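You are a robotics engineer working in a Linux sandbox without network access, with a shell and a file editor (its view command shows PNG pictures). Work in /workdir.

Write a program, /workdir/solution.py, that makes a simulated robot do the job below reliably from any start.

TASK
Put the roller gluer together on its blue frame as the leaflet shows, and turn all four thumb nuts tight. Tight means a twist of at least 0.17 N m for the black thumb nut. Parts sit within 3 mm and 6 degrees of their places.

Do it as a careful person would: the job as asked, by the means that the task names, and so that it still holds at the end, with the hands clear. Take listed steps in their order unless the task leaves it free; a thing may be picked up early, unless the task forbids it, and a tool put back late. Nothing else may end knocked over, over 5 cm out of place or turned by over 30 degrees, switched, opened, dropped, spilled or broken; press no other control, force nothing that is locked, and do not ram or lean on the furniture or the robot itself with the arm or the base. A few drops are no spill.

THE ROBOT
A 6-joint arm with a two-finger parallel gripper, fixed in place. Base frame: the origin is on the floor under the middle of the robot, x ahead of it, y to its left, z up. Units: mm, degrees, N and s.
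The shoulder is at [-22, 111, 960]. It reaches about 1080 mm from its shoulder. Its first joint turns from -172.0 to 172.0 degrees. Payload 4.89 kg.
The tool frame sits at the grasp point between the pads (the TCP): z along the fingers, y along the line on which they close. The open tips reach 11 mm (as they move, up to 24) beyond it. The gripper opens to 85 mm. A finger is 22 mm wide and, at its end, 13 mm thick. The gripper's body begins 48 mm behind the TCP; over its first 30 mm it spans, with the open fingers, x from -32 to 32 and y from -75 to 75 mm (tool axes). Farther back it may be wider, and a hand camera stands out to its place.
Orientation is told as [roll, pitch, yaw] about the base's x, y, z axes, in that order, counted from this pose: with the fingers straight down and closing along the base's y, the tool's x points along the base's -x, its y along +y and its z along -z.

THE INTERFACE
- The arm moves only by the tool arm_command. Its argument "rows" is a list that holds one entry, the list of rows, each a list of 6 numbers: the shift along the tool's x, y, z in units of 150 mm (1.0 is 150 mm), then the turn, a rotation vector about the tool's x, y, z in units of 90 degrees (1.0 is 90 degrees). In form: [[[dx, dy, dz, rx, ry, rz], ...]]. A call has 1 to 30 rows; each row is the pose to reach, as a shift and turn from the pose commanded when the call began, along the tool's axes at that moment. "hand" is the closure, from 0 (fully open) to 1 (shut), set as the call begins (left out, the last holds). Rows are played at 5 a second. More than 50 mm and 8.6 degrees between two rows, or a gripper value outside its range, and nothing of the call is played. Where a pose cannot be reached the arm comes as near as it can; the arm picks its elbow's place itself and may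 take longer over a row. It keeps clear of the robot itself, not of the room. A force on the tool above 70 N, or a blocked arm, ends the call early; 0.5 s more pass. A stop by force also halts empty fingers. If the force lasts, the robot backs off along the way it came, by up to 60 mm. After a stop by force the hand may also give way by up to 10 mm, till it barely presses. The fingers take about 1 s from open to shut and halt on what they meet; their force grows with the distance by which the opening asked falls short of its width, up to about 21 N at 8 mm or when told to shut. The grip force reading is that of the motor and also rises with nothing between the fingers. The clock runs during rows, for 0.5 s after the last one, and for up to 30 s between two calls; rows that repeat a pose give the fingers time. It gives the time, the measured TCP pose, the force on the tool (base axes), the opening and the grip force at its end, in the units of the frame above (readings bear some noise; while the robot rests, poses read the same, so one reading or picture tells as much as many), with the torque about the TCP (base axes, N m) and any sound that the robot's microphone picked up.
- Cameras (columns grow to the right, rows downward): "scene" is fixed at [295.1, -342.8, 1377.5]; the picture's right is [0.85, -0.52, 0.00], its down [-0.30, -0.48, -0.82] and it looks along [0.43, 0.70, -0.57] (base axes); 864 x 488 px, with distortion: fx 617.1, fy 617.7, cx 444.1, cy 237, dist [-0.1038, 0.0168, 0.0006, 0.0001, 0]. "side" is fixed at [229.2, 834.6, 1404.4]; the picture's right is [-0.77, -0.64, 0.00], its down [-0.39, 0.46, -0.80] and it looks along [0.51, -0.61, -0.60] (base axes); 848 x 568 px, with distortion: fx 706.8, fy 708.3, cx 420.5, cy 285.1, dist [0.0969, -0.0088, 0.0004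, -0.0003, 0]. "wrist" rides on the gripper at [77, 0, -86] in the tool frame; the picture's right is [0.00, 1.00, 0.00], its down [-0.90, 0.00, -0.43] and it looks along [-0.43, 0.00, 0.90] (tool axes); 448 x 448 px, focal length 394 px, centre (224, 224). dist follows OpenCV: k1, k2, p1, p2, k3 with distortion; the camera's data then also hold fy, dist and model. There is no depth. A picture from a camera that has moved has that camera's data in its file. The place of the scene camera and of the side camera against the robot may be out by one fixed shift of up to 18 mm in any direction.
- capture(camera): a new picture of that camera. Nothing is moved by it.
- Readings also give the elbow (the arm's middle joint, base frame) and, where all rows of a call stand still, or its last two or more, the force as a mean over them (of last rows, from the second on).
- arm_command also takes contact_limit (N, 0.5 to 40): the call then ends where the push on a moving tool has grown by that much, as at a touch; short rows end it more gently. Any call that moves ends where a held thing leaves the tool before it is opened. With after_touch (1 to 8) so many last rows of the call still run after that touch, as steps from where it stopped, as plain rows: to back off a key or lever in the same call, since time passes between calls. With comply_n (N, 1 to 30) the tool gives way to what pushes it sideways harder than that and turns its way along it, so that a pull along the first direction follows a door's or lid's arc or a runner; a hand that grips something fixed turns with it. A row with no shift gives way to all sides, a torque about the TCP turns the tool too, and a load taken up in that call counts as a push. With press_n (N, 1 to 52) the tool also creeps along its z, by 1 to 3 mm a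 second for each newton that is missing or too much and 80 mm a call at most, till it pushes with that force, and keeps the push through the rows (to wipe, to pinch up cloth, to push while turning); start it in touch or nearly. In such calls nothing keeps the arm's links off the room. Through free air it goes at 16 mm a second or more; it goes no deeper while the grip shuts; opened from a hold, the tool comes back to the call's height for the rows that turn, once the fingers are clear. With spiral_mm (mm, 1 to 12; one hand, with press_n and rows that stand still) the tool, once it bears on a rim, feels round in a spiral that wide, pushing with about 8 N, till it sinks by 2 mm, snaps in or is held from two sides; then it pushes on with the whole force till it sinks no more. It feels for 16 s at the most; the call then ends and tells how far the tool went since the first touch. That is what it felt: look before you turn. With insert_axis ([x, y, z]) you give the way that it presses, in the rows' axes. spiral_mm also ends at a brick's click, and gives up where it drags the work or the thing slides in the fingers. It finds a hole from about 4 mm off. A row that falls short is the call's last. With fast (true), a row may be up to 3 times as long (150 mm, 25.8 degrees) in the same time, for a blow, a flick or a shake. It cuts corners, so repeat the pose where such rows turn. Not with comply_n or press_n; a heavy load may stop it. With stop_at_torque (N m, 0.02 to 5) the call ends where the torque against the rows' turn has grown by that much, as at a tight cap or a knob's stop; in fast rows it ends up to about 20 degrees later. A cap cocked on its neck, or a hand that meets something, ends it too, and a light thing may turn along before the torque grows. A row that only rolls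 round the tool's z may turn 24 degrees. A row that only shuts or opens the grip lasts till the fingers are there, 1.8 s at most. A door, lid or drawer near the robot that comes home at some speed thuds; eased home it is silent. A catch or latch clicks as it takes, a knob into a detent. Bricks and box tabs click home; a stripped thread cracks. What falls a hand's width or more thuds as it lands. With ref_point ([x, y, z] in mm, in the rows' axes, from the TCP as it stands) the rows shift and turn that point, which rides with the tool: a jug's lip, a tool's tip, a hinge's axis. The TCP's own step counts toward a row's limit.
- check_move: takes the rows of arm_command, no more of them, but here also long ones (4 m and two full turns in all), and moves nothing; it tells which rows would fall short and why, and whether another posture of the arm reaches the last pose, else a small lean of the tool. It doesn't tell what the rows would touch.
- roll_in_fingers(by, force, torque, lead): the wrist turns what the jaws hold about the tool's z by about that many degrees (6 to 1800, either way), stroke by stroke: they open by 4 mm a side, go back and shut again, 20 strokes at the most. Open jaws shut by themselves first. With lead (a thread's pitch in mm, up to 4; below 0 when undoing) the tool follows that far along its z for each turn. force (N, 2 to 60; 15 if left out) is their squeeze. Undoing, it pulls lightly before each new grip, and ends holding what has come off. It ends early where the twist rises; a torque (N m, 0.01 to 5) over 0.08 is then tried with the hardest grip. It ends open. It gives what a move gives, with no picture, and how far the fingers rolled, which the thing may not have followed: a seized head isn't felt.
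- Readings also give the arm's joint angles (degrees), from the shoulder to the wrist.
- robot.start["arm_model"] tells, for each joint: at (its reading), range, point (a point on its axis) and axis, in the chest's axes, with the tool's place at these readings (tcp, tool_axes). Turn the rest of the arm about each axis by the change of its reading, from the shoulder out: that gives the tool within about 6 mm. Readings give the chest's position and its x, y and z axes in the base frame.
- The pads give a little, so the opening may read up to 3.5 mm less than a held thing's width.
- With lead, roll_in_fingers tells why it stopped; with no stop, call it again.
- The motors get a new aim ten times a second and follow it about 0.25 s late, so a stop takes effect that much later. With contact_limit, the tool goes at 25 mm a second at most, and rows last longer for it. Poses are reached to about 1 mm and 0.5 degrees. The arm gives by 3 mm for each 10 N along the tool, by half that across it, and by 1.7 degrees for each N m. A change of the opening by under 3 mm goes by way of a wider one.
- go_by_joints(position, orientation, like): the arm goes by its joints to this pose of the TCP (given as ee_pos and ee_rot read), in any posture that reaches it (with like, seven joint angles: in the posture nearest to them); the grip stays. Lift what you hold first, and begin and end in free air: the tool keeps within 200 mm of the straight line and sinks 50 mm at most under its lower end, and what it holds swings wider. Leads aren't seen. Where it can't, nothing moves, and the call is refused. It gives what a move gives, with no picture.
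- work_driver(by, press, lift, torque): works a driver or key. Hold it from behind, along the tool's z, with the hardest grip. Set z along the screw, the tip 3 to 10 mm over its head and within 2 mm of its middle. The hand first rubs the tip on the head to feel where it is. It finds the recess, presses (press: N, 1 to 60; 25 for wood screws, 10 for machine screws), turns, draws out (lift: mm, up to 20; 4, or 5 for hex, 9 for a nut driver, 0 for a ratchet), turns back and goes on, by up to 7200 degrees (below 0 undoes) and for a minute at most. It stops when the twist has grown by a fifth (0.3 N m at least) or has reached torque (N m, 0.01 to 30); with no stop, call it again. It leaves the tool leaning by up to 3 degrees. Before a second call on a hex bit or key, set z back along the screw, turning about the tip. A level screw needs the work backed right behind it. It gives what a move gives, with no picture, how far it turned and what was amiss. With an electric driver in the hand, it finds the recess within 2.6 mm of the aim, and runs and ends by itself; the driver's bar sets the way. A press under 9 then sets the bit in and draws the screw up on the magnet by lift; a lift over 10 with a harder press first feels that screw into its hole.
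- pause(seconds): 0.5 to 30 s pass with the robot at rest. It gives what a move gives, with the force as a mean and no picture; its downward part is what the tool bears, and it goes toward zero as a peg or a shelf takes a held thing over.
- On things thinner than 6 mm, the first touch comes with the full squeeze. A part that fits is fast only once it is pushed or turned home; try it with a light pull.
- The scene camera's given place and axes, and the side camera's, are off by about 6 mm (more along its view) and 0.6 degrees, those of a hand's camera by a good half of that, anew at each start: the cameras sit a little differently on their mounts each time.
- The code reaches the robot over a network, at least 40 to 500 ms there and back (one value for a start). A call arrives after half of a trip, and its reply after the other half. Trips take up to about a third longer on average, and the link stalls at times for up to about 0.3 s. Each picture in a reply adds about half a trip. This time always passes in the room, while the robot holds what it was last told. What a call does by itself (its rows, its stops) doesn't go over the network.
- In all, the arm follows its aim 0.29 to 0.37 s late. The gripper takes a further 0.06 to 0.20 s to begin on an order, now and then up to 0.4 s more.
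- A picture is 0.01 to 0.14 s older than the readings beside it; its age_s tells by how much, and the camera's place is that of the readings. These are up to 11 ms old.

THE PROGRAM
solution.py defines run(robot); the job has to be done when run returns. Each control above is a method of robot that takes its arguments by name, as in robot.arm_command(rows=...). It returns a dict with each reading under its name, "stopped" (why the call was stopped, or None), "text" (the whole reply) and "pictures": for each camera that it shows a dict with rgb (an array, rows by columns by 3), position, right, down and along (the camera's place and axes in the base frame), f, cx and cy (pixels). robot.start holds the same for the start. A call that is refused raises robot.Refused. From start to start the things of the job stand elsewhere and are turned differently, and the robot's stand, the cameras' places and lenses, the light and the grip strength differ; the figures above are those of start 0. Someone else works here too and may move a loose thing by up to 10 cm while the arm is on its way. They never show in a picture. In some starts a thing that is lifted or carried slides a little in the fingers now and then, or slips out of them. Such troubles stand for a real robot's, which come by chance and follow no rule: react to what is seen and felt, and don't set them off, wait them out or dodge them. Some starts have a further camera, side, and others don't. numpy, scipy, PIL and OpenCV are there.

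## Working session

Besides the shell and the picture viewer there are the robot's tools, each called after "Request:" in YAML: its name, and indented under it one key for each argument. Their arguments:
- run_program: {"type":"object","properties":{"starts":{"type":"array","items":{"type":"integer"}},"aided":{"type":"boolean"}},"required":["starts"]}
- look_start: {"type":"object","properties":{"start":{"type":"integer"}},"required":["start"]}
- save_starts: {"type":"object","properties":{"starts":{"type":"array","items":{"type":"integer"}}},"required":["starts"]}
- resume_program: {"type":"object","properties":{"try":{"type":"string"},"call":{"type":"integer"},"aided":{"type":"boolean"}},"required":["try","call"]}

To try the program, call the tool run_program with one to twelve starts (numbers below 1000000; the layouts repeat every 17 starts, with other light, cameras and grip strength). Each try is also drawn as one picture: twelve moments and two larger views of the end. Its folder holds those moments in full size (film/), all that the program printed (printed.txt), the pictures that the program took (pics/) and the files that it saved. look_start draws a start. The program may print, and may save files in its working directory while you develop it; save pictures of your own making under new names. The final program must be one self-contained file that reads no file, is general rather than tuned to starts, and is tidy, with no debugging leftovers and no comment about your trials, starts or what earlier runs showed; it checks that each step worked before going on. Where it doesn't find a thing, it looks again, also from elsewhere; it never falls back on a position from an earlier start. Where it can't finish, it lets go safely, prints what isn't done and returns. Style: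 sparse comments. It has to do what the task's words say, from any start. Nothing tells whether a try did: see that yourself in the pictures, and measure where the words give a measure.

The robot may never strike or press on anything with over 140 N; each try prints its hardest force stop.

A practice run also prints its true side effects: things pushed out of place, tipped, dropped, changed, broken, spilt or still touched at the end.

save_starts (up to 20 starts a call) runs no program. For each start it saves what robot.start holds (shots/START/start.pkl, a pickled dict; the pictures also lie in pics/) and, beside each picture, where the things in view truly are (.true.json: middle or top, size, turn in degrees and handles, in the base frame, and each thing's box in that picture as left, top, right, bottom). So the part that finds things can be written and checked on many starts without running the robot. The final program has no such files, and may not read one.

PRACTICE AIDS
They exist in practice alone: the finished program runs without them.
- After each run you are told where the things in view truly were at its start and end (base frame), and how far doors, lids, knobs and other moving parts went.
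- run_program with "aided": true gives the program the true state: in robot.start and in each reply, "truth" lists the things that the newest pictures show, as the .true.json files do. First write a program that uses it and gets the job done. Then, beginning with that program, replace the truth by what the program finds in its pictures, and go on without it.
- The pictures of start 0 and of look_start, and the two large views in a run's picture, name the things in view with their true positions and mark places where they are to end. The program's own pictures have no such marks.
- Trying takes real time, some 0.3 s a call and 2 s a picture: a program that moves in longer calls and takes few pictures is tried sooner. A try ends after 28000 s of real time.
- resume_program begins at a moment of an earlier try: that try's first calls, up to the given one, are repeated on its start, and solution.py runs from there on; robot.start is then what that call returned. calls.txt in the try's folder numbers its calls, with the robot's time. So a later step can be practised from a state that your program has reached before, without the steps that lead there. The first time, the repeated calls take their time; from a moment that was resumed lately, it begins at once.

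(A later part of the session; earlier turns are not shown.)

Request:
run_program:
  starts: [108,105,102,103,104,106,107,109,110,111,112,113]

```text
start 108: the program ran to its end; ended at 1282 s after 312 calls; force stops 0; side effects: none; picture: runs/028_start108/film.png
truly, at the start (base frame, mm): brass lower bearing middle [884.0, 392.0, 750.0], turned -78.0 degrees; brass lower bearing middle [530.0, 286.0, 750.0], turned -36.0 degrees; white middle bearing middle [524.0, 353.0, 760.0], turned -30.0 degrees; white middle bearing middle [686.0, 20.0, 760.0], turned 17.0 degrees; red top bearing middle [617.0, 483.0, 750.0], turned 21.0 degrees; red top bearing middle [597.0, 361.0, 750.0], turned 178.0 degrees; orange glue pan middle [666.0, 342.0, 752.0], turned 24.0 degrees; brass glue roller middle [843.0, 147.0, 766.0], turned 22.0 degrees; green press roller middle [589.0, 69.0, 756.0], turned 86.0 degrees; silver bridge plate middle [787.0, -15.0, 753.0], turned -4.0 degrees; yellow rubber buffer middle [646.0, 48.0, 745.0], turned -4.0 degrees; yellow rubber buffer middle [915.0, 36.0, 745.0], turned -100.0 degrees; cream feed plate middle [815.0, 85.0, 745.0], turned -92.0 degrees; purple guide bar middle [911.0, 167.0, 747.0], turned 18.0 degrees; black thumb nut middle [726.0, 77.0, 748.0], turned -33.0 degrees; black thumb nut middle [634.0, -29.0, 748.0], turned -6.0 degrees
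truly, at the end (base frame, mm): brass lower bearing middle [675.0, 153.0, 774.0], turned -90.0 degrees; brass lower bearing middle [675.0, 257.0, 774.0], turned -90.0 degrees; white middle bearing middle [675.0, 257.0, 805.0], turned -90.0 degrees; white middle bearing middle [675.0, 154.0, 805.0], turned 90.0 degrees; red top bearing middle [675.0, 258.0, 836.0], turned 90.0 degrees; red top bearing middle [675.0, 153.0, 836.0], turned -90.0 degrees; orange glue pan middle [676.0, 205.0, 764.0], turned 90.0 degrees; brass glue roller middle [675.0, 191.0, 785.0], turned -90.0 degrees; green press roller middle [675.0, 205.0, 825.0], turned -90.0 degrees; silver bridge plate middle [676.0, 205.0, 859.0], turned 90.0 degrees; yellow rubber buffer middle [655.0, 257.0, 859.0], turned 57.0 degrees; yellow rubber buffer middle [695.0, 153.0, 859.0], turned -112.0 degrees; cream feed plate middle [589.0, 195.0, 804.0], turned -90.0 degrees; purple guide bar middle [579.0, 180.0, 816.0], turned 90.0 degrees; black thumb nut middle [552.0, 179.0, 831.0], turned 118.0 degrees; black thumb nut middle [656.0, 257.0, 872.0], turned -90.0 degrees
The gluer is together, and its four thumb nuts are tight.
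done 18 calls 312 2027s MB 366 cpu 126

start 105: the program ran to its end; ended at 1272 s after 301 calls; force stops 0; side effects: none; picture: runs/028_start105/film.png
truly, at the start (base frame, mm): brass lower bearing middle [710.0, 287.0, 750.0], turned -132.0 degrees; brass lower bearing middle [769.0, 334.0, 750.0], turned -99.0 degrees; white middle bearing middle [639.0, 76.0, 760.0], turned 140.0 degrees; white middle bearing middle [848.0, 356.0, 760.0], turned -155.0 degrees; red top bearing middle [641.0, 264.0, 750.0], turned -103.0 degrees; red top bearing middle [697.0, 222.0, 750.0], turned 18.0 degrees; orange glue pan middle [966.0, 316.0, 752.0], turned -87.0 degrees; brass glue roller middle [949.0, 64.0, 773.0], turned -42.0 degrees; green press roller middle [685.0, -8.0, 756.0], turned 177.0 degrees; silver bridge plate middle [918.0, -61.0, 753.0], turned -6.0 degrees; yellow rubber buffer middle [758.0, 44.0, 745.0], turned 170.0 degrees; yellow rubber buffer middle [817.0, -35.0, 745.0], turned 120.0 degrees; cream feed plate middle [923.0, 50.0, 745.0], turned -125.0 degrees; purple guide bar middle [687.0, 403.0, 747.0], turned 64.0 degrees; black thumb nut middle [656.0, -73.0, 748.0], turned 6.0 degrees; black thumb nut middle [635.0, 219.0, 748.0], turned 41.0 degrees
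truly, at the end (base frame, mm): brass lower bearing middle [775.0, 208.0, 774.0], turned -89.0 degrees; brass lower bearing middle [775.0, 103.0, 774.0], turned -90.0 degrees; white middle bearing middle [775.0, 103.0, 805.0], turned -90.0 degrees; white middle bearing middle [775.0, 208.0, 805.0], turned -90.0 degrees; red top bearing middle [775.0, 208.0, 836.0], turned -90.0 degrees; red top bearing middle [775.0, 103.0, 836.0], turned 90.0 degrees; orange glue pan middle [776.0, 156.0, 764.0], turned 90.0 degrees; brass glue roller middle [775.0, 141.0, 785.0], turned -90.0 degrees; green press roller middle [775.0, 155.0, 825.0], turned -90.0 degrees; silver bridge plate middle [775.0, 156.0, 859.0], turned 90.0 degrees; yellow rubber buffer middle [755.0, 207.0, 859.0], turned 82.0 degrees; yellow rubber buffer middle [795.0, 104.0, 859.0], turned 158.0 degrees; cream feed plate middle [688.0, 146.0, 804.0], turned -90.0 degrees; purple guide bar middle [679.0, 130.0, 816.0], turned 90.0 degrees; black thumb nut middle [652.0, 129.0, 831.0], turned -130.0 degrees; black thumb nut middle [755.0, 207.0, 872.0], turned -179.0 degrees
The gluer is together, and its four thumb nuts are tight.
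done 18 calls 301 2012s MB 371 cpu 117

start 102: the program ran to its end; ended at 1229 s after 284 calls; force stops 0; side effects: none; picture: runs/028_start102/film.png
truly, at the start (base frame, mm): brass lower bearing middle [927.0, 331.0, 750.0], turned 179.0 degrees; brass lower bearing middle [548.0, 474.0, 750.0], turned 107.0 degrees; white middle bearing middle [610.0, 461.0, 760.0], turned 171.0 degrees; white middle bearing middle [816.0, 442.0, 760.0], turned 128.0 degrees; red top bearing middle [611.0, 379.0, 750.0], turned -11.0 degrees; red top bearing middle [671.0, 534.0, 750.0], turned 111.0 degrees; orange glue pan middle [691.0, 431.0, 752.0], turned -78.0 degrees; brass glue roller middle [825.0, 267.0, 776.0], turned -93.0 degrees; green press roller middle [678.0, 121.0, 756.0], turned 62.0 degrees; silver bridge plate middle [830.0, 38.0, 753.0], turned 1.0 degrees; yellow rubber buffer middle [552.0, 187.0, 745.0], turned -122.0 degrees; yellow rubber buffer middle [757.0, 131.0, 745.0], turned 97.0 degrees; cream feed plate middle [836.0, 135.0, 745.0], turned -92.0 degrees; purple guide bar middle [546.0, 381.0, 747.0], turned 156.0 degrees; black thumb nut middle [704.0, 102.0, 748.0], turned 46.0 degrees; black thumb nut middle [708.0, 374.0, 748.0], turned 97.0 degrees
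truly, at the end (base frame, mm): brass lower bearing middle [675.0, 204.0, 774.0], turned 89.0 degrees; brass lower bearing middle [675.0, 307.0, 774.0], turned 90.0 degrees; white middle bearing middle [675.0, 203.0, 805.0], turned 90.0 degrees; white middle bearing middle [674.0, 308.0, 805.0], turned 90.0 degrees; red top bearing middle [675.0, 204.0, 836.0], turned -90.0 degrees; red top bearing middle [675.0, 308.0, 836.0], turned 90.0 degrees; orange glue pan middle [675.0, 255.0, 764.0], turned -90.0 degrees; brass glue roller middle [675.0, 242.0, 785.0], turned -90.0 degrees; green press roller middle [675.0, 255.0, 825.0], turned 90.0 degrees; silver bridge plate middle [675.0, 256.0, 859.0], turned 90.0 degrees; yellow rubber buffer middle [655.0, 307.0, 859.0], turned -12.0 degrees; yellow rubber buffer middle [695.0, 204.0, 859.0], turned 114.0 degrees; cream feed plate middle [588.0, 246.0, 804.0], turned -90.0 degrees; purple guide bar middle [579.0, 229.0, 816.0], turned 90.0 degrees; black thumb nut middle [552.0, 229.0, 831.0], turned 61.0 degrees; black thumb nut middle [694.0, 203.0, 872.0], turned -87.0 degrees
The gluer is together, and its four thumb nuts are tight.
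done 18 calls 284 1915s MB 378 cpu 123

start 103: the program ran to its end; ended at 1276 s after 295 calls; force stops 0; side effects: none; picture: runs/028_start103/film.png
truly, at the start (base frame, mm): brass lower bearing middle [562.0, 390.0, 750.0], turned 176.0 degrees; brass lower bearing middle [499.0, 216.0, 750.0], turned -163.0 degrees; white middle bearing middle [468.0, 33.0, 760.0], turned -24.0 degrees; white middle bearing middle [634.0, 419.0, 760.0], turned 172.0 degrees; red top bearing middle [537.0, 309.0, 750.0], turned 66.0 degrees; red top bearing middle [478.0, 404.0, 750.0], turned -114.0 degrees; orange glue pan middle [767.0, 371.0, 752.0], turned 78.0 degrees; brass glue roller middle [738.0, 172.0, 776.0], turned -90.0 degrees; green press roller middle [603.0, 46.0, 756.0], turned -170.0 degrees; silver bridge plate middle [713.0, -55.0, 753.0], turned 2.0 degrees; yellow rubber buffer middle [800.0, 249.0, 745.0], turned 141.0 degrees; yellow rubber buffer middle [579.0, 254.0, 745.0], turned 57.0 degrees; cream feed plate middle [754.0, 52.0, 745.0], turned 82.0 degrees; purple guide bar middle [652.0, 335.0, 747.0], turned -132.0 degrees; black thumb nut middle [445.0, 272.0, 748.0], turned 149.0 degrees; black thumb nut middle [475.0, -62.0, 748.0], turned -58.0 degrees
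truly, at the end (base frame, mm): brass lower bearing middle [575.0, 208.0, 774.0], turned -90.0 degrees; brass lower bearing middle [575.0, 104.0, 774.0], turned -90.0 degrees; white middle bearing middle [575.0, 208.0, 805.0], turned 90.0 degrees; white middle bearing middle [575.0, 103.0, 805.0], turned -90.0 degrees; red top bearing middle [575.0, 207.0, 836.0], turned 89.0 degrees; red top bearing middle [575.0, 103.0, 836.0], turned -90.0 degrees; orange glue pan middle [575.0, 155.0, 764.0], turned -90.0 degrees; brass glue roller middle [574.0, 143.0, 785.0], turned -90.0 degrees; green press roller middle [575.0, 156.0, 825.0], turned -90.0 degrees; silver bridge plate middle [576.0, 156.0, 859.0], turned 90.0 degrees; yellow rubber buffer middle [594.0, 103.0, 859.0], turned 145.0 degrees; yellow rubber buffer middle [555.0, 207.0, 859.0], turned 125.0 degrees; cream feed plate middle [487.0, 145.0, 804.0], turned -90.0 degrees; purple guide bar middle [479.0, 129.0, 816.0], turned -90.0 degrees; black thumb nut middle [594.0, 103.0, 872.0], turned -2.0 degrees; black thumb nut middle [452.0, 129.0, 831.0], turned -21.0 degrees
The gluer is together, and its four thumb nuts are tight.
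done 18 calls 295 2021s MB 382 cpu 121

start 104: the program ran to its end; ended at 1506 s after 318 calls; force stops 0; side effects: none; picture: runs/028_start104/film.png
truly, at the start (base frame, mm): brass lower bearing middle [497.0, 417.0, 750.0], turned -174.0 degrees; brass lower bearing middle [440.0, 68.0, 750.0], turned -139.0 degrees; white middle bearing middle [484.0, 125.0, 760.0], turned 90.0 degrees; white middle bearing middle [825.0, 343.0, 760.0], turned -35.0 degrees; red top bearing middle [553.0, 477.0, 750.0], turned -107.0 degrees; red top bearing middle [787.0, 462.0, 750.0], turned 123.0 degrees; orange glue pan middle [593.0, 403.0, 752.0], turned -117.0 degrees; brass glue roller middle [581.0, 113.0, 773.0], turned -77.0 degrees; green press roller middle [740.0, 95.0, 756.0], turned -175.0 degrees; silver bridge plate middle [751.0, -5.0, 753.0], turned 145.0 degrees; yellow rubber buffer middle [620.0, 0.0, 745.0], turned -126.0 degrees; yellow rubber buffer middle [437.0, -19.0, 745.0], turned -9.0 degrees; cream feed plate middle [550.0, 49.0, 745.0], turned -174.0 degrees; purple guide bar middle [722.0, 396.0, 747.0], turned -80.0 degrees; black thumb nut middle [446.0, -60.0, 748.0], turned -149.0 degrees; black thumb nut middle [474.0, 259.0, 748.0], turned 8.0 degrees
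truly, at the end (base frame, mm): brass lower bearing middle [575.0, 153.0, 774.0], turned -90.0 degrees; brass lower bearing middle [575.0, 257.0, 774.0], turned -90.0 degrees; white middle bearing middle [575.0, 257.0, 805.0], turned 90.0 degrees; white middle bearing middle [575.0, 153.0, 805.0], turned -90.0 degrees; red top bearing middle [575.0, 154.0, 836.0], turned -90.0 degrees; red top bearing middle [575.0, 257.0, 836.0], turned 90.0 degrees; orange glue pan middle [576.0, 206.0, 764.0], turned -90.0 degrees; brass glue roller middle [575.0, 191.0, 785.0], turned -90.0 degrees; green press roller middle [575.0, 206.0, 825.0], turned -90.0 degrees; silver bridge plate middle [575.0, 205.0, 859.0], turned -90.0 degrees; yellow rubber buffer middle [594.0, 153.0, 859.0], turned -67.0 degrees; yellow rubber buffer middle [555.0, 258.0, 859.0], turned 127.0 degrees; cream feed plate middle [487.0, 195.0, 804.0], turned -90.0 degrees; purple guide bar middle [480.0, 180.0, 816.0], turned -90.0 degrees; black thumb nut middle [452.0, 179.0, 831.0], turned -155.0 degrees; black thumb nut middle [507.0, 179.0, 831.0], turned -27.0 degrees
The gluer is together, and its four thumb nuts are tight.
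done 18 calls 318 2325s MB 365 cpu 116

start 106: the program ran to its end; ended at 1262 s after 315 calls; force stops 0; side effects: none; picture: runs/028_start106/film.png
truly, at the start (base frame, mm): brass lower bearing middle [720.0, 519.0, 750.0], turned -81.0 degrees; brass lower bearing middle [707.0, 422.0, 750.0], turned 95.0 degrees; white middle bearing middle [620.0, 538.0, 760.0], turned 11.0 degrees; white middle bearing middle [756.0, 573.0, 760.0], turned 24.0 degrees; red top bearing middle [590.0, 463.0, 750.0], turned -65.0 degrees; red top bearing middle [707.0, 573.0, 750.0], turned -162.0 degrees; orange glue pan middle [840.0, 497.0, 752.0], turned -82.0 degrees; brass glue roller middle [957.0, 424.0, 764.0], turned -83.0 degrees; green press roller middle [832.0, 417.0, 756.0], turned 0.0 degrees; silver bridge plate middle [918.0, 86.0, 753.0], turned 175.0 degrees; yellow rubber buffer middle [964.0, 284.0, 745.0], turned -176.0 degrees; yellow rubber buffer middle [606.0, 237.0, 745.0], turned 110.0 degrees; cream feed plate middle [880.0, 195.0, 745.0], turned -113.0 degrees; purple guide bar middle [708.0, 113.0, 747.0], turned 145.0 degrees; black thumb nut middle [618.0, 392.0, 748.0], turned 63.0 degrees; black thumb nut middle [622.0, 194.0, 748.0], turned -23.0 degrees
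truly, at the end (base frame, mm): brass lower bearing middle [725.0, 358.0, 774.0], turned -90.0 degrees; brass lower bearing middle [725.0, 254.0, 774.0], turned 90.0 degrees; white middle bearing middle [725.0, 358.0, 805.0], turned 90.0 degrees; white middle bearing middle [725.0, 253.0, 805.0], turned 90.0 degrees; red top bearing middle [725.0, 358.0, 836.0], turned -90.0 degrees; red top bearing middle [725.0, 253.0, 836.0], turned -90.0 degrees; orange glue pan middle [726.0, 306.0, 764.0], turned -90.0 degrees; brass glue roller middle [725.0, 292.0, 785.0], turned -90.0 degrees; green press roller middle [725.0, 305.0, 825.0], turned 90.0 degrees; silver bridge plate middle [726.0, 306.0, 859.0], turned -90.0 degrees; yellow rubber buffer middle [704.0, 357.0, 859.0], turned -161.0 degrees; yellow rubber buffer middle [745.0, 254.0, 859.0], turned -141.0 degrees; cream feed plate middle [638.0, 295.0, 804.0], turned -90.0 degrees; purple guide bar middle [630.0, 279.0, 816.0], turned -90.0 degrees; black thumb nut middle [744.0, 253.0, 872.0], turned -113.0 degrees; black thumb nut middle [705.0, 357.0, 872.0], turned 177.0 degrees
The gluer is together, and its four thumb nuts are tight.
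done 18 calls 315 2084s MB 366 cpu 131

start 107: the program ran to its end; ended at 1268 s after 289 calls; force stops 0; side effects: none; picture: runs/028_start107/film.png
truly, at the start (base frame, mm): brass lower bearing middle [696.0, 377.0, 750.0], turned 154.0 degrees; brass lower bearing middle [659.0, 295.0, 750.0], turned 145.0 degrees; white middle bearing middle [875.0, 326.0, 760.0], turned 114.0 degrees; white middle bearing middle [599.0, 478.0, 760.0], turned -164.0 degrees; red top bearing middle [591.0, 331.0, 750.0], turned -92.0 degrees; red top bearing middle [772.0, 369.0, 750.0], turned -42.0 degrees; orange glue pan middle [932.0, 432.0, 752.0], turned -43.0 degrees; brass glue roller middle [950.0, 164.0, 764.0], turned 85.0 degrees; green press roller middle [643.0, 96.0, 756.0], turned 36.0 degrees; silver bridge plate middle [873.0, -17.0, 753.0], turned 4.0 degrees; yellow rubber buffer middle [571.0, -6.0, 745.0], turned -178.0 degrees; yellow rubber buffer middle [610.0, 21.0, 745.0], turned -17.0 degrees; cream feed plate middle [837.0, 85.0, 745.0], turned 177.0 degrees; purple guide bar middle [849.0, 409.0, 747.0], turned 10.0 degrees; black thumb nut middle [603.0, 273.0, 748.0], turned -55.0 degrees; black thumb nut middle [738.0, 36.0, 748.0], turned -41.0 degrees
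truly, at the end (base frame, mm): brass lower bearing middle [725.0, 257.0, 774.0], turned 90.0 degrees; brass lower bearing middle [725.0, 153.0, 774.0], turned -90.0 degrees; white middle bearing middle [725.0, 257.0, 805.0], turned 90.0 degrees; white middle bearing middle [725.0, 153.0, 805.0], turned -90.0 degrees; red top bearing middle [725.0, 257.0, 836.0], turned -90.0 degrees; red top bearing middle [725.0, 153.0, 836.0], turned -90.0 degrees; orange glue pan middle [724.0, 205.0, 764.0], turned -90.0 degrees; brass glue roller middle [725.0, 192.0, 785.0], turned -90.0 degrees; green press roller middle [725.0, 205.0, 825.0], turned 90.0 degrees; silver bridge plate middle [725.0, 206.0, 859.0], turned 90.0 degrees; yellow rubber buffer middle [744.0, 153.0, 859.0], turned -175.0 degrees; yellow rubber buffer middle [706.0, 257.0, 859.0], turned 40.0 degrees; cream feed plate middle [638.0, 196.0, 804.0], turned -90.0 degrees; purple guide bar middle [629.0, 178.0, 816.0], turned 90.0 degrees; black thumb nut middle [705.0, 257.0, 872.0], turned 177.0 degrees; black thumb nut middle [657.0, 179.0, 831.0], turned -49.0 degrees
The gluer is together, and its four thumb nuts are tight.
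done 18 calls 289 1956s MB 369 cpu 116

start 109: the program ran to its end; ended at 1716 s after 366 calls; force stops 0; side effects: none; picture: runs/028_start109/film.png
truly, at the start (base frame, mm): brass lower bearing middle [775.0, 429.0, 750.0], turned 155.0 degrees; brass lower bearing middle [726.0, 532.0, 750.0], turned -138.0 degrees; white middle bearing middle [961.0, 412.0, 760.0], turned 62.0 degrees; white middle bearing middle [698.0, 441.0, 760.0], turned 20.0 degrees; red top bearing middle [666.0, 500.0, 750.0], turned -160.0 degrees; red top bearing middle [600.0, 135.0, 750.0], turned -109.0 degrees; orange glue pan middle [932.0, 538.0, 752.0], turned 13.0 degrees; brass glue roller middle [888.0, 322.0, 776.0], turned -90.0 degrees; green press roller middle [774.0, 212.0, 756.0], turned 48.0 degrees; silver bridge plate middle [824.0, 89.0, 753.0], turned -6.0 degrees; yellow rubber buffer middle [641.0, 387.0, 745.0], turned 33.0 degrees; yellow rubber buffer middle [962.0, 121.0, 745.0], turned -156.0 degrees; cream feed plate middle [846.0, 180.0, 745.0], turned -95.0 degrees; purple guide bar middle [826.0, 529.0, 747.0], turned -65.0 degrees; black thumb nut middle [593.0, 365.0, 748.0], turned 21.0 degrees; black thumb nut middle [638.0, 227.0, 748.0], turned 138.0 degrees
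truly, at the end (base frame, mm): brass lower bearing middle [725.0, 254.0, 774.0], turned 90.0 degrees; brass lower bearing middle [725.0, 358.0, 774.0], turned -90.0 degrees; white middle bearing middle [725.0, 254.0, 805.0], turned 91.0 degrees; white middle bearing middle [725.0, 357.0, 805.0], turned 91.0 degrees; red top bearing middle [725.0, 254.0, 836.0], turned -90.0 degrees; red top bearing middle [725.0, 358.0, 836.0], turned -89.0 degrees; orange glue pan middle [724.0, 305.0, 764.0], turned 89.0 degrees; brass glue roller middle [725.0, 292.0, 785.0], turned -90.0 degrees; green press roller middle [725.0, 304.0, 825.0], turned 90.0 degrees; silver bridge plate middle [725.0, 305.0, 859.0], turned 89.0 degrees; yellow rubber buffer middle [745.0, 254.0, 859.0], turned 55.0 degrees; yellow rubber buffer middle [706.0, 358.0, 860.0], turned -128.0 degrees; cream feed plate middle [846.0, 180.0, 745.0], turned -95.0 degrees; purple guide bar middle [826.0, 529.0, 747.0], turned -65.0 degrees; black thumb nut middle [743.0, 193.0, 748.0], turned -56.0 degrees; black thumb nut middle [621.0, 401.0, 748.0], turned -67.0 degrees
Stopped: DEV TIME LIMIT.
Not fitted: black thumb nut, cream feed plate, purple guide bar, black thumb nut, black thumb nut
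done 13 calls 367 3649s MB 374 cpu 212

start 110: the program ran to its end; ended at 759 s after 340 calls; force stops 0; side effects: none; picture: runs/028_start110/film.png
truly, at the start (base frame, mm): brass lower bearing middle [521.0, 539.0, 750.0], turned -129.0 degrees; brass lower bearing middle [679.0, 484.0, 750.0], turned 140.0 degrees; white middle bearing middle [571.0, 486.0, 760.0], turned 92.0 degrees; white middle bearing middle [530.0, 383.0, 760.0], turned -108.0 degrees; red top bearing middle [707.0, 550.0, 750.0], turned 39.0 degrees; red top bearing middle [658.0, 403.0, 750.0], turned -49.0 degrees; orange glue pan middle [781.0, 550.0, 752.0], turned 113.0 degrees; brass glue roller middle [779.0, 205.0, 773.0], turned -178.0 degrees; green press roller middle [565.0, 147.0, 756.0], turned -14.0 degrees; silver bridge plate middle [818.0, 97.0, 753.0], turned -11.0 degrees; yellow rubber buffer middle [466.0, 217.0, 745.0], turned 53.0 degrees; yellow rubber buffer middle [472.0, 167.0, 745.0], turned 30.0 degrees; cream feed plate middle [756.0, 212.0, 745.0], turned -103.0 degrees; purple guide bar middle [838.0, 453.0, 747.0], turned -9.0 degrees; black thumb nut middle [563.0, 432.0, 748.0], turned 164.0 degrees; black thumb nut middle [562.0, 87.0, 748.0], turned 13.0 degrees
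truly, at the end (base frame, mm): brass lower bearing middle [625.0, 253.0, 774.0], turned -91.0 degrees; brass lower bearing middle [625.0, 357.0, 774.0], turned 90.0 degrees; white middle bearing middle [625.0, 252.0, 805.0], turned 90.0 degrees; white middle bearing middle [625.0, 357.0, 805.0], turned -90.0 degrees; red top bearing middle [625.0, 357.0, 836.0], turned 90.0 degrees; red top bearing middle [625.0, 253.0, 836.0], turned 90.0 degrees; orange glue pan middle [626.0, 305.0, 764.0], turned 90.0 degrees; brass glue roller middle [625.0, 290.0, 785.0], turned -90.0 degrees; green press roller middle [625.0, 304.0, 825.0], turned 90.0 degrees; silver bridge plate middle [625.0, 305.0, 859.0], turned 89.0 degrees; yellow rubber buffer middle [644.0, 252.0, 859.0], turned 71.0 degrees; yellow rubber buffer middle [474.0, 175.0, 748.0], turned -45.0 degrees; cream feed plate middle [756.0, 212.0, 745.0], turned -103.0 degrees; purple guide bar middle [838.0, 453.0, 747.0], turned -9.0 degrees; black thumb nut middle [563.0, 432.0, 748.0], turned 164.0 degrees; black thumb nut middle [562.0, 87.0, 748.0], turned 13.0 degrees
Stopped: the yellow rubber buffer would not go in.
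Not fitted: yellow rubber buffer, black thumb nut, black thumb nut, cream feed plate, purple guide bar, black thumb nut, black thumb nut
done 11 calls 340 1267s MB 364 cpu 128

start 111: the program ran to its end; ended at 1285 s after 285 calls; force stops 0; side effects: none; picture: runs/028_start111/film.png
truly, at the start (base frame, mm): brass lower bearing middle [597.0, 324.0, 750.0], turned -58.0 degrees; brass lower bearing middle [444.0, 414.0, 750.0], turned -100.0 degrees; white middle bearing middle [612.0, 395.0, 760.0], turned 97.0 degrees; white middle bearing middle [456.0, 357.0, 760.0], turned -113.0 degrees; red top bearing middle [556.0, 393.0, 750.0], turned 85.0 degrees; red top bearing middle [580.0, 435.0, 750.0], turned -100.0 degrees; orange glue pan middle [717.0, 423.0, 752.0], turned -126.0 degrees; brass glue roller middle [674.0, 106.0, 764.0], turned -170.0 degrees; green press roller middle [743.0, 223.0, 762.0], turned -43.0 degrees; silver bridge plate middle [593.0, -7.0, 753.0], turned -8.0 degrees; yellow rubber buffer middle [513.0, 143.0, 745.0], turned 109.0 degrees; yellow rubber buffer middle [655.0, 78.0, 745.0], turned 104.0 degrees; cream feed plate middle [769.0, 110.0, 745.0], turned -98.0 degrees; purple guide bar middle [762.0, 357.0, 747.0], turned -88.0 degrees; black thumb nut middle [461.0, 79.0, 748.0], turned 173.0 degrees; black thumb nut middle [534.0, 335.0, 748.0], turned -43.0 degrees
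truly, at the end (base frame, mm): brass lower bearing middle [575.0, 153.0, 774.0], turned -90.0 degrees; brass lower bearing middle [575.0, 257.0, 774.0], turned -90.0 degrees; white middle bearing middle [575.0, 153.0, 805.0], turned 90.0 degrees; white middle bearing middle [575.0, 256.0, 805.0], turned -90.0 degrees; red top bearing middle [575.0, 153.0, 836.0], turned 90.0 degrees; red top bearing middle [575.0, 258.0, 836.0], turned -90.0 degrees; orange glue pan middle [576.0, 204.0, 764.0], turned -90.0 degrees; brass glue roller middle [576.0, 191.0, 785.0], turned -90.0 degrees; green press roller middle [575.0, 205.0, 825.0], turned 90.0 degrees; silver bridge plate middle [576.0, 205.0, 859.0], turned 90.0 degrees; yellow rubber buffer middle [555.0, 258.0, 859.0], turned 127.0 degrees; yellow rubber buffer middle [594.0, 154.0, 859.0], turned 89.0 degrees; cream feed plate middle [488.0, 196.0, 804.0], turned -90.0 degrees; purple guide bar middle [479.0, 178.0, 816.0], turned -90.0 degrees; black thumb nut middle [556.0, 257.0, 872.0], turned -13.0 degrees; black thumb nut middle [594.0, 153.0, 872.0], turned 104.0 degrees
The gluer is together, and its four thumb nuts are tight.
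done 18 calls 285 2051s MB 370 cpu 124

start 112: the program ran to its end; ended at 1365 s after 305 calls; force stops 0; side effects: none; picture: runs/028_start112/film.png
truly, at the start (base frame, mm): brass lower bearing middle [629.0, 395.0, 750.0], turned 125.0 degrees; brass lower bearing middle [816.0, 475.0, 750.0], turned 52.0 degrees; white middle bearing middle [927.0, 491.0, 760.0], turned -136.0 degrees; white middle bearing middle [719.0, 123.0, 760.0], turned 104.0 degrees; red top bearing middle [688.0, 390.0, 750.0], turned 61.0 degrees; red top bearing middle [973.0, 269.0, 750.0], turned 105.0 degrees; orange glue pan middle [628.0, 507.0, 752.0], turned -75.0 degrees; brass glue roller middle [869.0, 205.0, 764.0], turned 178.0 degrees; green press roller middle [846.0, 370.0, 756.0], turned 180.0 degrees; silver bridge plate middle [836.0, 44.0, 753.0], turned 0.0 degrees; yellow rubber buffer middle [651.0, 317.0, 745.0], turned 19.0 degrees; yellow rubber buffer middle [584.0, 128.0, 745.0], turned -168.0 degrees; cream feed plate middle [865.0, 134.0, 745.0], turned -92.0 degrees; purple guide bar middle [973.0, 357.0, 747.0], turned -145.0 degrees; black thumb nut middle [570.0, 50.0, 748.0], turned -102.0 degrees; black thumb nut middle [643.0, 144.0, 748.0], turned 129.0 degrees
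truly, at the end (base frame, mm): brass lower bearing middle [725.0, 307.0, 774.0], turned 90.0 degrees; brass lower bearing middle [725.0, 203.0, 774.0], turned 90.0 degrees; white middle bearing middle [725.0, 203.0, 805.0], turned -90.0 degrees; white middle bearing middle [725.0, 307.0, 805.0], turned 90.0 degrees; red top bearing middle [725.0, 307.0, 836.0], turned 90.0 degrees; red top bearing middle [725.0, 203.0, 836.0], turned 90.0 degrees; orange glue pan middle [725.0, 256.0, 764.0], turned 90.0 degrees; brass glue roller middle [725.0, 242.0, 785.0], turned -90.0 degrees; green press roller middle [725.0, 254.0, 825.0], turned -90.0 degrees; silver bridge plate middle [725.0, 256.0, 859.0], turned 90.0 degrees; yellow rubber buffer middle [705.0, 307.0, 859.0], turned 92.0 degrees; yellow rubber buffer middle [744.0, 203.0, 859.0], turned 154.0 degrees; cream feed plate middle [638.0, 246.0, 804.0], turned -90.0 degrees; purple guide bar middle [629.0, 228.0, 816.0], turned -90.0 degrees; black thumb nut middle [744.0, 203.0, 872.0], turned 108.0 degrees; black thumb nut middle [705.0, 307.0, 872.0], turned -9.0 degrees
The gluer is together, and its four thumb nuts are tight.
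done 18 calls 305 2137s MB 363 cpu 157

start 113: the program ran to its end; ended at 1331 s after 320 calls; force stops 0; side effects: none; picture: runs/028_start113/film.png
truly, at the start (base frame, mm): brass lower bearing middle [814.0, -334.0, 750.0], turned 25.0 degrees; brass lower bearing middle [478.0, -242.0, 750.0], turned -34.0 degrees; white middle bearing middle [642.0, -624.0, 760.0], turned -59.0 degrees; white middle bearing middle [730.0, -281.0, 760.0], turned -60.0 degrees; red top bearing middle [610.0, -283.0, 750.0], turned -173.0 degrees; red top bearing middle [776.0, -411.0, 750.0], turned 129.0 degrees; orange glue pan middle [738.0, -540.0, 752.0], turned 21.0 degrees; brass glue roller middle [573.0, -530.0, 776.0], turned -178.0 degrees; green press roller middle [482.0, -418.0, 768.0], turned -58.0 degrees; silver bridge plate middle [343.0, -459.0, 753.0], turned -87.0 degrees; yellow rubber buffer middle [424.0, -273.0, 745.0], turned -77.0 degrees; yellow rubber buffer middle [365.0, -234.0, 745.0], turned 136.0 degrees; cream feed plate middle [444.0, -498.0, 745.0], turned 9.0 degrees; purple guide bar middle [688.0, -352.0, 747.0], turned -79.0 degrees; black thumb nut middle [540.0, -213.0, 748.0], turned 34.0 degrees; black thumb nut middle [464.0, -357.0, 748.0], turned -67.0 degrees
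truly, at the end (base frame, mm): brass lower bearing middle [607.0, -375.0, 774.0], turned 0.0 degrees; brass lower bearing middle [503.0, -375.0, 774.0], turned 0.0 degrees; white middle bearing middle [607.0, -375.0, 805.0], turned -1.0 degrees; white middle bearing middle [503.0, -375.0, 805.0], turned 0.0 degrees; red top bearing middle [503.0, -375.0, 836.0], turned -180.0 degrees; red top bearing middle [608.0, -375.0, 836.0], turned -180.0 degrees; orange glue pan middle [554.0, -375.0, 764.0], turned -180.0 degrees; brass glue roller middle [543.0, -375.0, 785.0], turned -180.0 degrees; green press roller middle [554.0, -375.0, 825.0], turned 0.0 degrees; silver bridge plate middle [555.0, -375.0, 859.0], turned 0.0 degrees; yellow rubber buffer middle [504.0, -394.0, 859.0], turned -83.0 degrees; yellow rubber buffer middle [607.0, -356.0, 859.0], turned 178.0 degrees; cream feed plate middle [546.0, -288.0, 804.0], turned -180.0 degrees; purple guide bar middle [529.0, -280.0, 816.0], turned 0.0 degrees; black thumb nut middle [607.0, -355.0, 872.0], turned -93.0 degrees; black thumb nut middle [529.0, -252.0, 831.0], turned -118.0 degrees
The gluer is together, and its four thumb nuts are tight.
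done 18 calls 320 2075s MB 376 cpu 172
```

```bash
cd /workdir; python sm.py '028*' | cut -c1-420; cat lg.sh; grep -n "" runs/028_start110/log.txt | sed -n '/ACCEPT 11/,$p' | cut -c1-200 | head -70
```

```text
028_start102 | 2:v lose(bearing)#42 found | 6:REJECT#102 second_view#102 v | 13:roll?#194 | 14:roll?#215 | END done 18 1915s
028_start103 | 5:hang@15 | 10:set_aside(buffer)#133 lay_down#137 | 13:roll?#194 | 14:roll?#214 | 15:regrasp lay_down#223 | END done 18 2021s
028_start104 | 1:set_aside(roller)#21 lay_down#25 | 3:recover#61 lose(bearing)#62 SLIP#63 v found hang@21 | 4:slid(1,4d) | 5:spiral hang@60 | 9:spiral hang@18 | 12:spiral hang@14 | 14:roll?#231 roll?#233 | 17:roll?#279 roll?#281 roll?#283 REJECT#286 second_view#286 v REJECT#289 REJECT#289 | 18:roll?#312 | END done 18 2325s
028_start105 | 1:regrasp lay_down#25 slid(5,0d) | 2:spiral hang@53 | 4:hang@4 j j j j j j j lowerX#89 hang@4 j | 14:roll?#231 | END done 18 2012s
028_start106 | 1:blind blind slid(6,35d) lay_down#34 slid(3,3d) lay_down#46 | 6:REJECT#127 second_view#127 v | 8:spiral hang@18 | 9:spiral hang@18 | 10:slid(5,2d) | END done 18 2084s
028_start107 | 1:regrasp lay_down#25 | 2:spiral hang@51 | 12:spiral hang@15 | END done 18 1956s
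028_start108 | 1:v found | 2:re | 4:slid(6,3d) lay_down#70 | 6:spiral hang@59 REJECT#113 second_view#113 v | 9:spiral hang@19 j | 11:spiral hang@14 | 14:roll?#230 | 16:regrasp lay_down#253 | END done 18 2027s
028_start109 | 1:regrasp v lose(pan)#29 found regrasp lay_down#33 slid(3,3d) lay_down#45 SLIP#56 recover#56 lose(pan)#57 v confirm#61 second_view#61 v | 6:spiral hang@58 | 13:SLIP#205 recover#205 lose(nut)#206 v v found slid(3,0d) start_threadX#227 lowerX#227 start_threadX#234 lowerX#234 roll?#246 roll?#247 roll?#248 REJECT#251 second_view#251 v REJECT#254 REJECT#254 set_aside(nut)#254 lay_down#264 slid(4,0d) start_t
028_start110 | 2:spiral hang@51 | 8:recover#114 lose(bearing)#115 SLIP#116 v found recover#124 lose(bearing)#125 SLIP#126 v found recover#134 lose(bearing)#135 SLIP#136 v found | 9:spiral hang@18 | SLIP#195 recover#195 lose(buffer)#196 v v foundT confirm#203 second_view#203 v regrasp lose(buffer)#206 v found lose(buffer)#214 v found lose(buffer)#219 v found lose(buffer)#224 v found lose(buffer)#229 v found lose(buffe
028_start111 | 1:set_aside(buffer)#21 uncover(buffer)#21 lose(buffer)#22 v found spiral hang@6 | 3:spiral hang@52 | END done 18 2051s
028_start112 | 5:off1.8 | 6:regrasp lay_down#89 | 7:hang@4 j | 14:v lose(nut)#208 found | 16:regrasp lay_down#247 | END done 18 2137s
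028_start113 | 1:slid(2,0d) | 4:set_aside(roller)#59 lay_down#64 | 9:regrasp lay_down#133 | 11:spiral hang@15 | 18:close_inX#280 v close_inX#286 v regrasp lay_down#293 SLIP#294 recover#294 lose(nut)#295 v found | END done 18 2075s
#!/bin/bash
# lg.sh run from to : condensed log between call numbers
awk -v a=${2:-0} -v b=${3:-99999} '{n=substr($1,2)+0; if(n>=a&&n<=b) print}' /workdir/runs/$1/log.txt | sed -E 's/<step [^>]*> ?//; s/ +/ /g; s/\[ /[/g; s/ \]/]/g; s/-0\. /0 /g; s/(brass|white|red|orange|green|silver|yellow|cream|purple|black) //g; s/mean force: [^|]*\|//' | grep -v -E '^\[[0-9]+ [0-9]+s\] (= take True|= lower True|insert $|= tighten|= insert)' | cut -c1-${4:-200}
205:[189 933s] ACCEPT 11 yellow rubber buffer [-0.1  -0.66 -0.36]
206:[189 934s] take <yellow rubber buffer [ 138.4 -153.4    5. ]> <plan c11 w18/31 G[ 0.  0. 22.] t0> <step yellow rubber buffer [-52.  -19.5 120. ]> .
207:[191 939s]    follow [50] yellow rubber buffer True (0.94 0.95 0.97 sh1.0) d [ 0.21  1.11 -0.  ] [-0.  0.  0.]
208:[191 939s] close_in .
209:[192 943s]       play True to [ 138.6  -152.27   26.5 ] err [0.51 0.66 0.34] 0.32 f [-0.   0.1 -0.7]
210:[192 943s]   = close_in True
211:[193 944s]   = take <plan c11 w18/31 G[ 0.  0. 22.] t0>
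212:[193 944s] insert <step yellow rubber buffer [-52.  -19.5 120. ]>
213:[195 950s]    arm_command {} -> stopped in row 11: the held thing left the tool; the commanded pose is now the measured one
214:[195 950s]       play False to [-52.26 -18.67 162.84] err [ 19.9  -10.3    4.29] 2.29 f [-0.1 -0.1 -0.9]
215:[195 950s]   !! insert Upset 
216:[195 950s] recover
217:[196 951s] lose <yellow rubber buffer [-30.5 -30.7 145.7]>
218:[197 953s] seek <step yellow rubber buffer [-52.  -19.5 120. ]>
219:[200 958s]    view 51 [-30. -31.   0.] missing ['yellow rubber buffer']
220:[203 963s]    view 52 [  0 -40  40] missing ['yellow rubber buffer']
221:[203 965s]    found True <yellow rubber buffer [ 117.6 -160.     9.4]> up[-1.   -0.    0.01]
222:[203 965s] confirm <yellow rubber buffer [ 117.6 -160.     9.4]> .
223:[203 965s] second_view <yellow rubber buffer [ 117.6 -160.     9.4]> .
224:[205 973s]    view 53 [ 118. -160.    9.] missing []
225:[205 973s]   = second_view .
226:[205 973s]    follow [52, 53] yellow rubber buffer True (0.88 0.95 0.95 sh1.0) d [ 0.42  0.47 -0.4 ] [0.7 0.3 0.9]
227:[205 973s]    follow [53] yellow rubber buffer True (0.96 0.98 0.97 sh1.0) d [0.36 0.42 0.  ] [0.  0.  0.1]
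228:[205 973s] take <yellow rubber buffer [ 118.4 -159.2    9. ]> <plan c140 w18/31 G[-18.   0.  -4.] t90 ASIDE> <step yellow rubber buffer [-52.  -19.5 120. ]> .
229:[205 974s] drag <yellow rubber buffer [ 118.4 -159.2    9. ]> . .
230:[206 980s] lose <yellow rubber buffer [ 118.4 -159.2    9. ]>
231:[207 982s]       play True to [ 116.   -167.81   42.01] err [0.51 0.05 0.32] 0.18 f [-0.   0.9  0.4]
232:[208 989s]       play True to [ 144.79 -139.48   42.33] err [-0.35  0.18 -1.18] 0.10 f [-0.2 -0.  -0.5]
233:[209 990s] seek <step yellow rubber buffer [-52.  -19.5 120. ]>
234:[212 996s]    view 54 [ 118. -159.    0.] missing ['yellow rubber buffer']
235:[212 997s]    found False <yellow rubber buffer [ 131.7 -151.5    5. ]> up[-0. -0.  1.]
236:[212 997s] take <yellow rubber buffer [ 131.7 -151.5    5. ]> <plan c11 w18/31 G[ 0.  0. 22.] t0> <step yellow rubber buffer [-52.  -19.5 120. ]> .
237:[214 1002s]    follow [55] yellow rubber buffer False (0.58 0.38 0.87 sh1.0) (0.68 0.30 0.93 sh1.0) d [0. 0. 0.] [0. 0. 0.]
238:[214 1002s] lose <yellow rubber buffer [ 131.7 -151.5    5. ]>
239:[214 1002s] seek <step yellow rubber buffer [-52.  -19.5 120. ]>
240:[217 1009s]    view 56 [ 132. -152.    0.] missing ['yellow rubber buffer']
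241:[217 1009s]    found False <yellow rubber buffer [ 131.7 -151.4    5. ]> up[-0. -0.  1.]
242:[217 1009s] take <yellow rubber buffer [ 131.7 -151.4    5. ]> <plan c11 w18/31 G[ 0.  0. 22.] t0> <step yellow rubber buffer [-52.  -19.5 120. ]> .
243:[219 1013s]    follow [57] yellow rubber buffer False (0.58 0.37 0.87 sh1.0) (0.66 0.24 0.93 sh1.0) d [0. 0. 0.] [0. 0. 0.]
244:[219 1013s] lose <yellow rubber buffer [ 131.7 -151.4    5. ]>
245:[219 1013s] seek <step yellow rubber buffer [-52.  -19.5 120. ]>
246:[222 1019s]    view 58 [ 132. -151.    0.] missing ['yellow rubber buffer']
247:[222 1019s]    found False <yellow rubber buffer [ 131.7 -151.2    5. ]> up[0. 0. 1.]
248:[222 1020s] take <yellow rubber buffer [ 131.7 -151.2    5. ]> <plan c12 w18/31 G[ 0.  0. 22.] t0> <step yellow rubber buffer [-52.  -19.5 120. ]> .
249:[224 1026s]    follow [59] yellow rubber buffer False (0.51 0.41 0.85 sh1.0) (0.64 0.27 0.93 sh1.0) d [0. 0. 0.] [0. 0. 0.]
250:[224 1026s] lose <yellow rubber buffer [ 131.7 -151.2    5. ]>
251:[224 1026s] seek <step yellow rubber buffer [-52.  -19.5 120. ]>
252:[227 1032s]    view 60 [ 132. -151.    0.] missing ['yellow rubber buffer']
253:[227 1032s]    found False <yellow rubber buffer [ 131.7 -150.9    5. ]> up[0. 0. 1.]
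254:[227 1032s] take <yellow rubber buffer [ 131.7 -150.9    5. ]> <plan c12 w18/31 G[ 0.  0. 22.] t0> <step yellow rubber buffer [-52.  -19.5 120. ]> .
255:[229 1036s]    follow [61] yellow rubber buffer False (0.55 0.33 0.90 sh1.0) (0.62 0.25 0.92 sh1.0) d [0. 0. 0.] [0. 0. 0.]
256:[229 1036s] lose <yellow rubber buffer [ 131.7 -150.9    5. ]>
257:[229 1036s] seek <step yellow rubber buffer [-52.  -19.5 120. ]>
258:[232 1042s]    view 62 [ 132. -151.    0.] missing ['yellow rubber buffer']
259:[232 1042s]    found False <yellow rubber buffer [ 131.9 -151.3    5. ]> up[-0. -0.  1.]
260:[232 1043s] take <yellow rubber buffer [ 131.9 -151.3    5. ]> <plan c11 w18/31 G[ 0.  0. 22.] t0> <step yellow rubber buffer [-52.  -19.5 120. ]> .
261:[234 1049s]    follow [63] yellow rubber buffer False (0.55 0.34 0.85 sh1.0) (0.65 0.31 0.92 sh1.0) d [0. 0. 0.] [0. 0. 0.]
262:[234 1049s] lose <yellow rubber buffer [ 131.9 -151.3    5. ]>
263:[234 1049s] seek <step yellow rubber buffer [-52.  -19.5 120. ]>
264:[237 1054s]    view 64 [ 132. -151.    0.] missing ['yellow rubber buffer']
265:[237 1054s]    found False <yellow rubber buffer [ 131.9 -151.4    5. ]> up[0. 0. 1.]
266:[237 1055s] take <yellow rubber buffer [ 131.9 -151.4    5. ]> <plan c11 w18/31 G[ 0.  0. 22.] t0> <step yellow rubber buffer [-52.  -19.5 120. ]> .
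267:[239 1060s]    follow [65] yellow rubber buffer False (0.60 0.38 0.86 sh1.0) (0.65 0.27 0.91 sh1.0) d [0. 0. 0.] [0. 0. 0.]
268:[239 1060s] lose <yellow rubber buffer [ 131.9 -151.4    5. ]>
269:[239 1060s] seek <step yellow rubber buffer [-52.  -19.5 120. ]>
270:[242 1065s]    view 66 [ 132. -151.    0.] missing ['yellow rubber buffer']
271:[242 1065s]    found False <yellow rubber buffer [ 131.9 -151.5    5. ]> up[0. 0. 1.]
272:[242 1066s] take <yellow rubber buffer [ 131.9 -151.5    5. ]> <plan c11 w18/31 G[ 0.  0. 22.] t0> <step yellow rubber buffer [-52.  -19.5 120. ]> .
273:[244 1070s]    follow [67] yellow rubber buffer False (0.62 0.37 0.89 sh1.0) (0.66 0.30 0.94 sh1.0) d [0. 0. 0.] [0. 0. 0.]
274:[244 1070s] lose <yellow rubber buffer [ 131.9 -151.5    5. ]>
```

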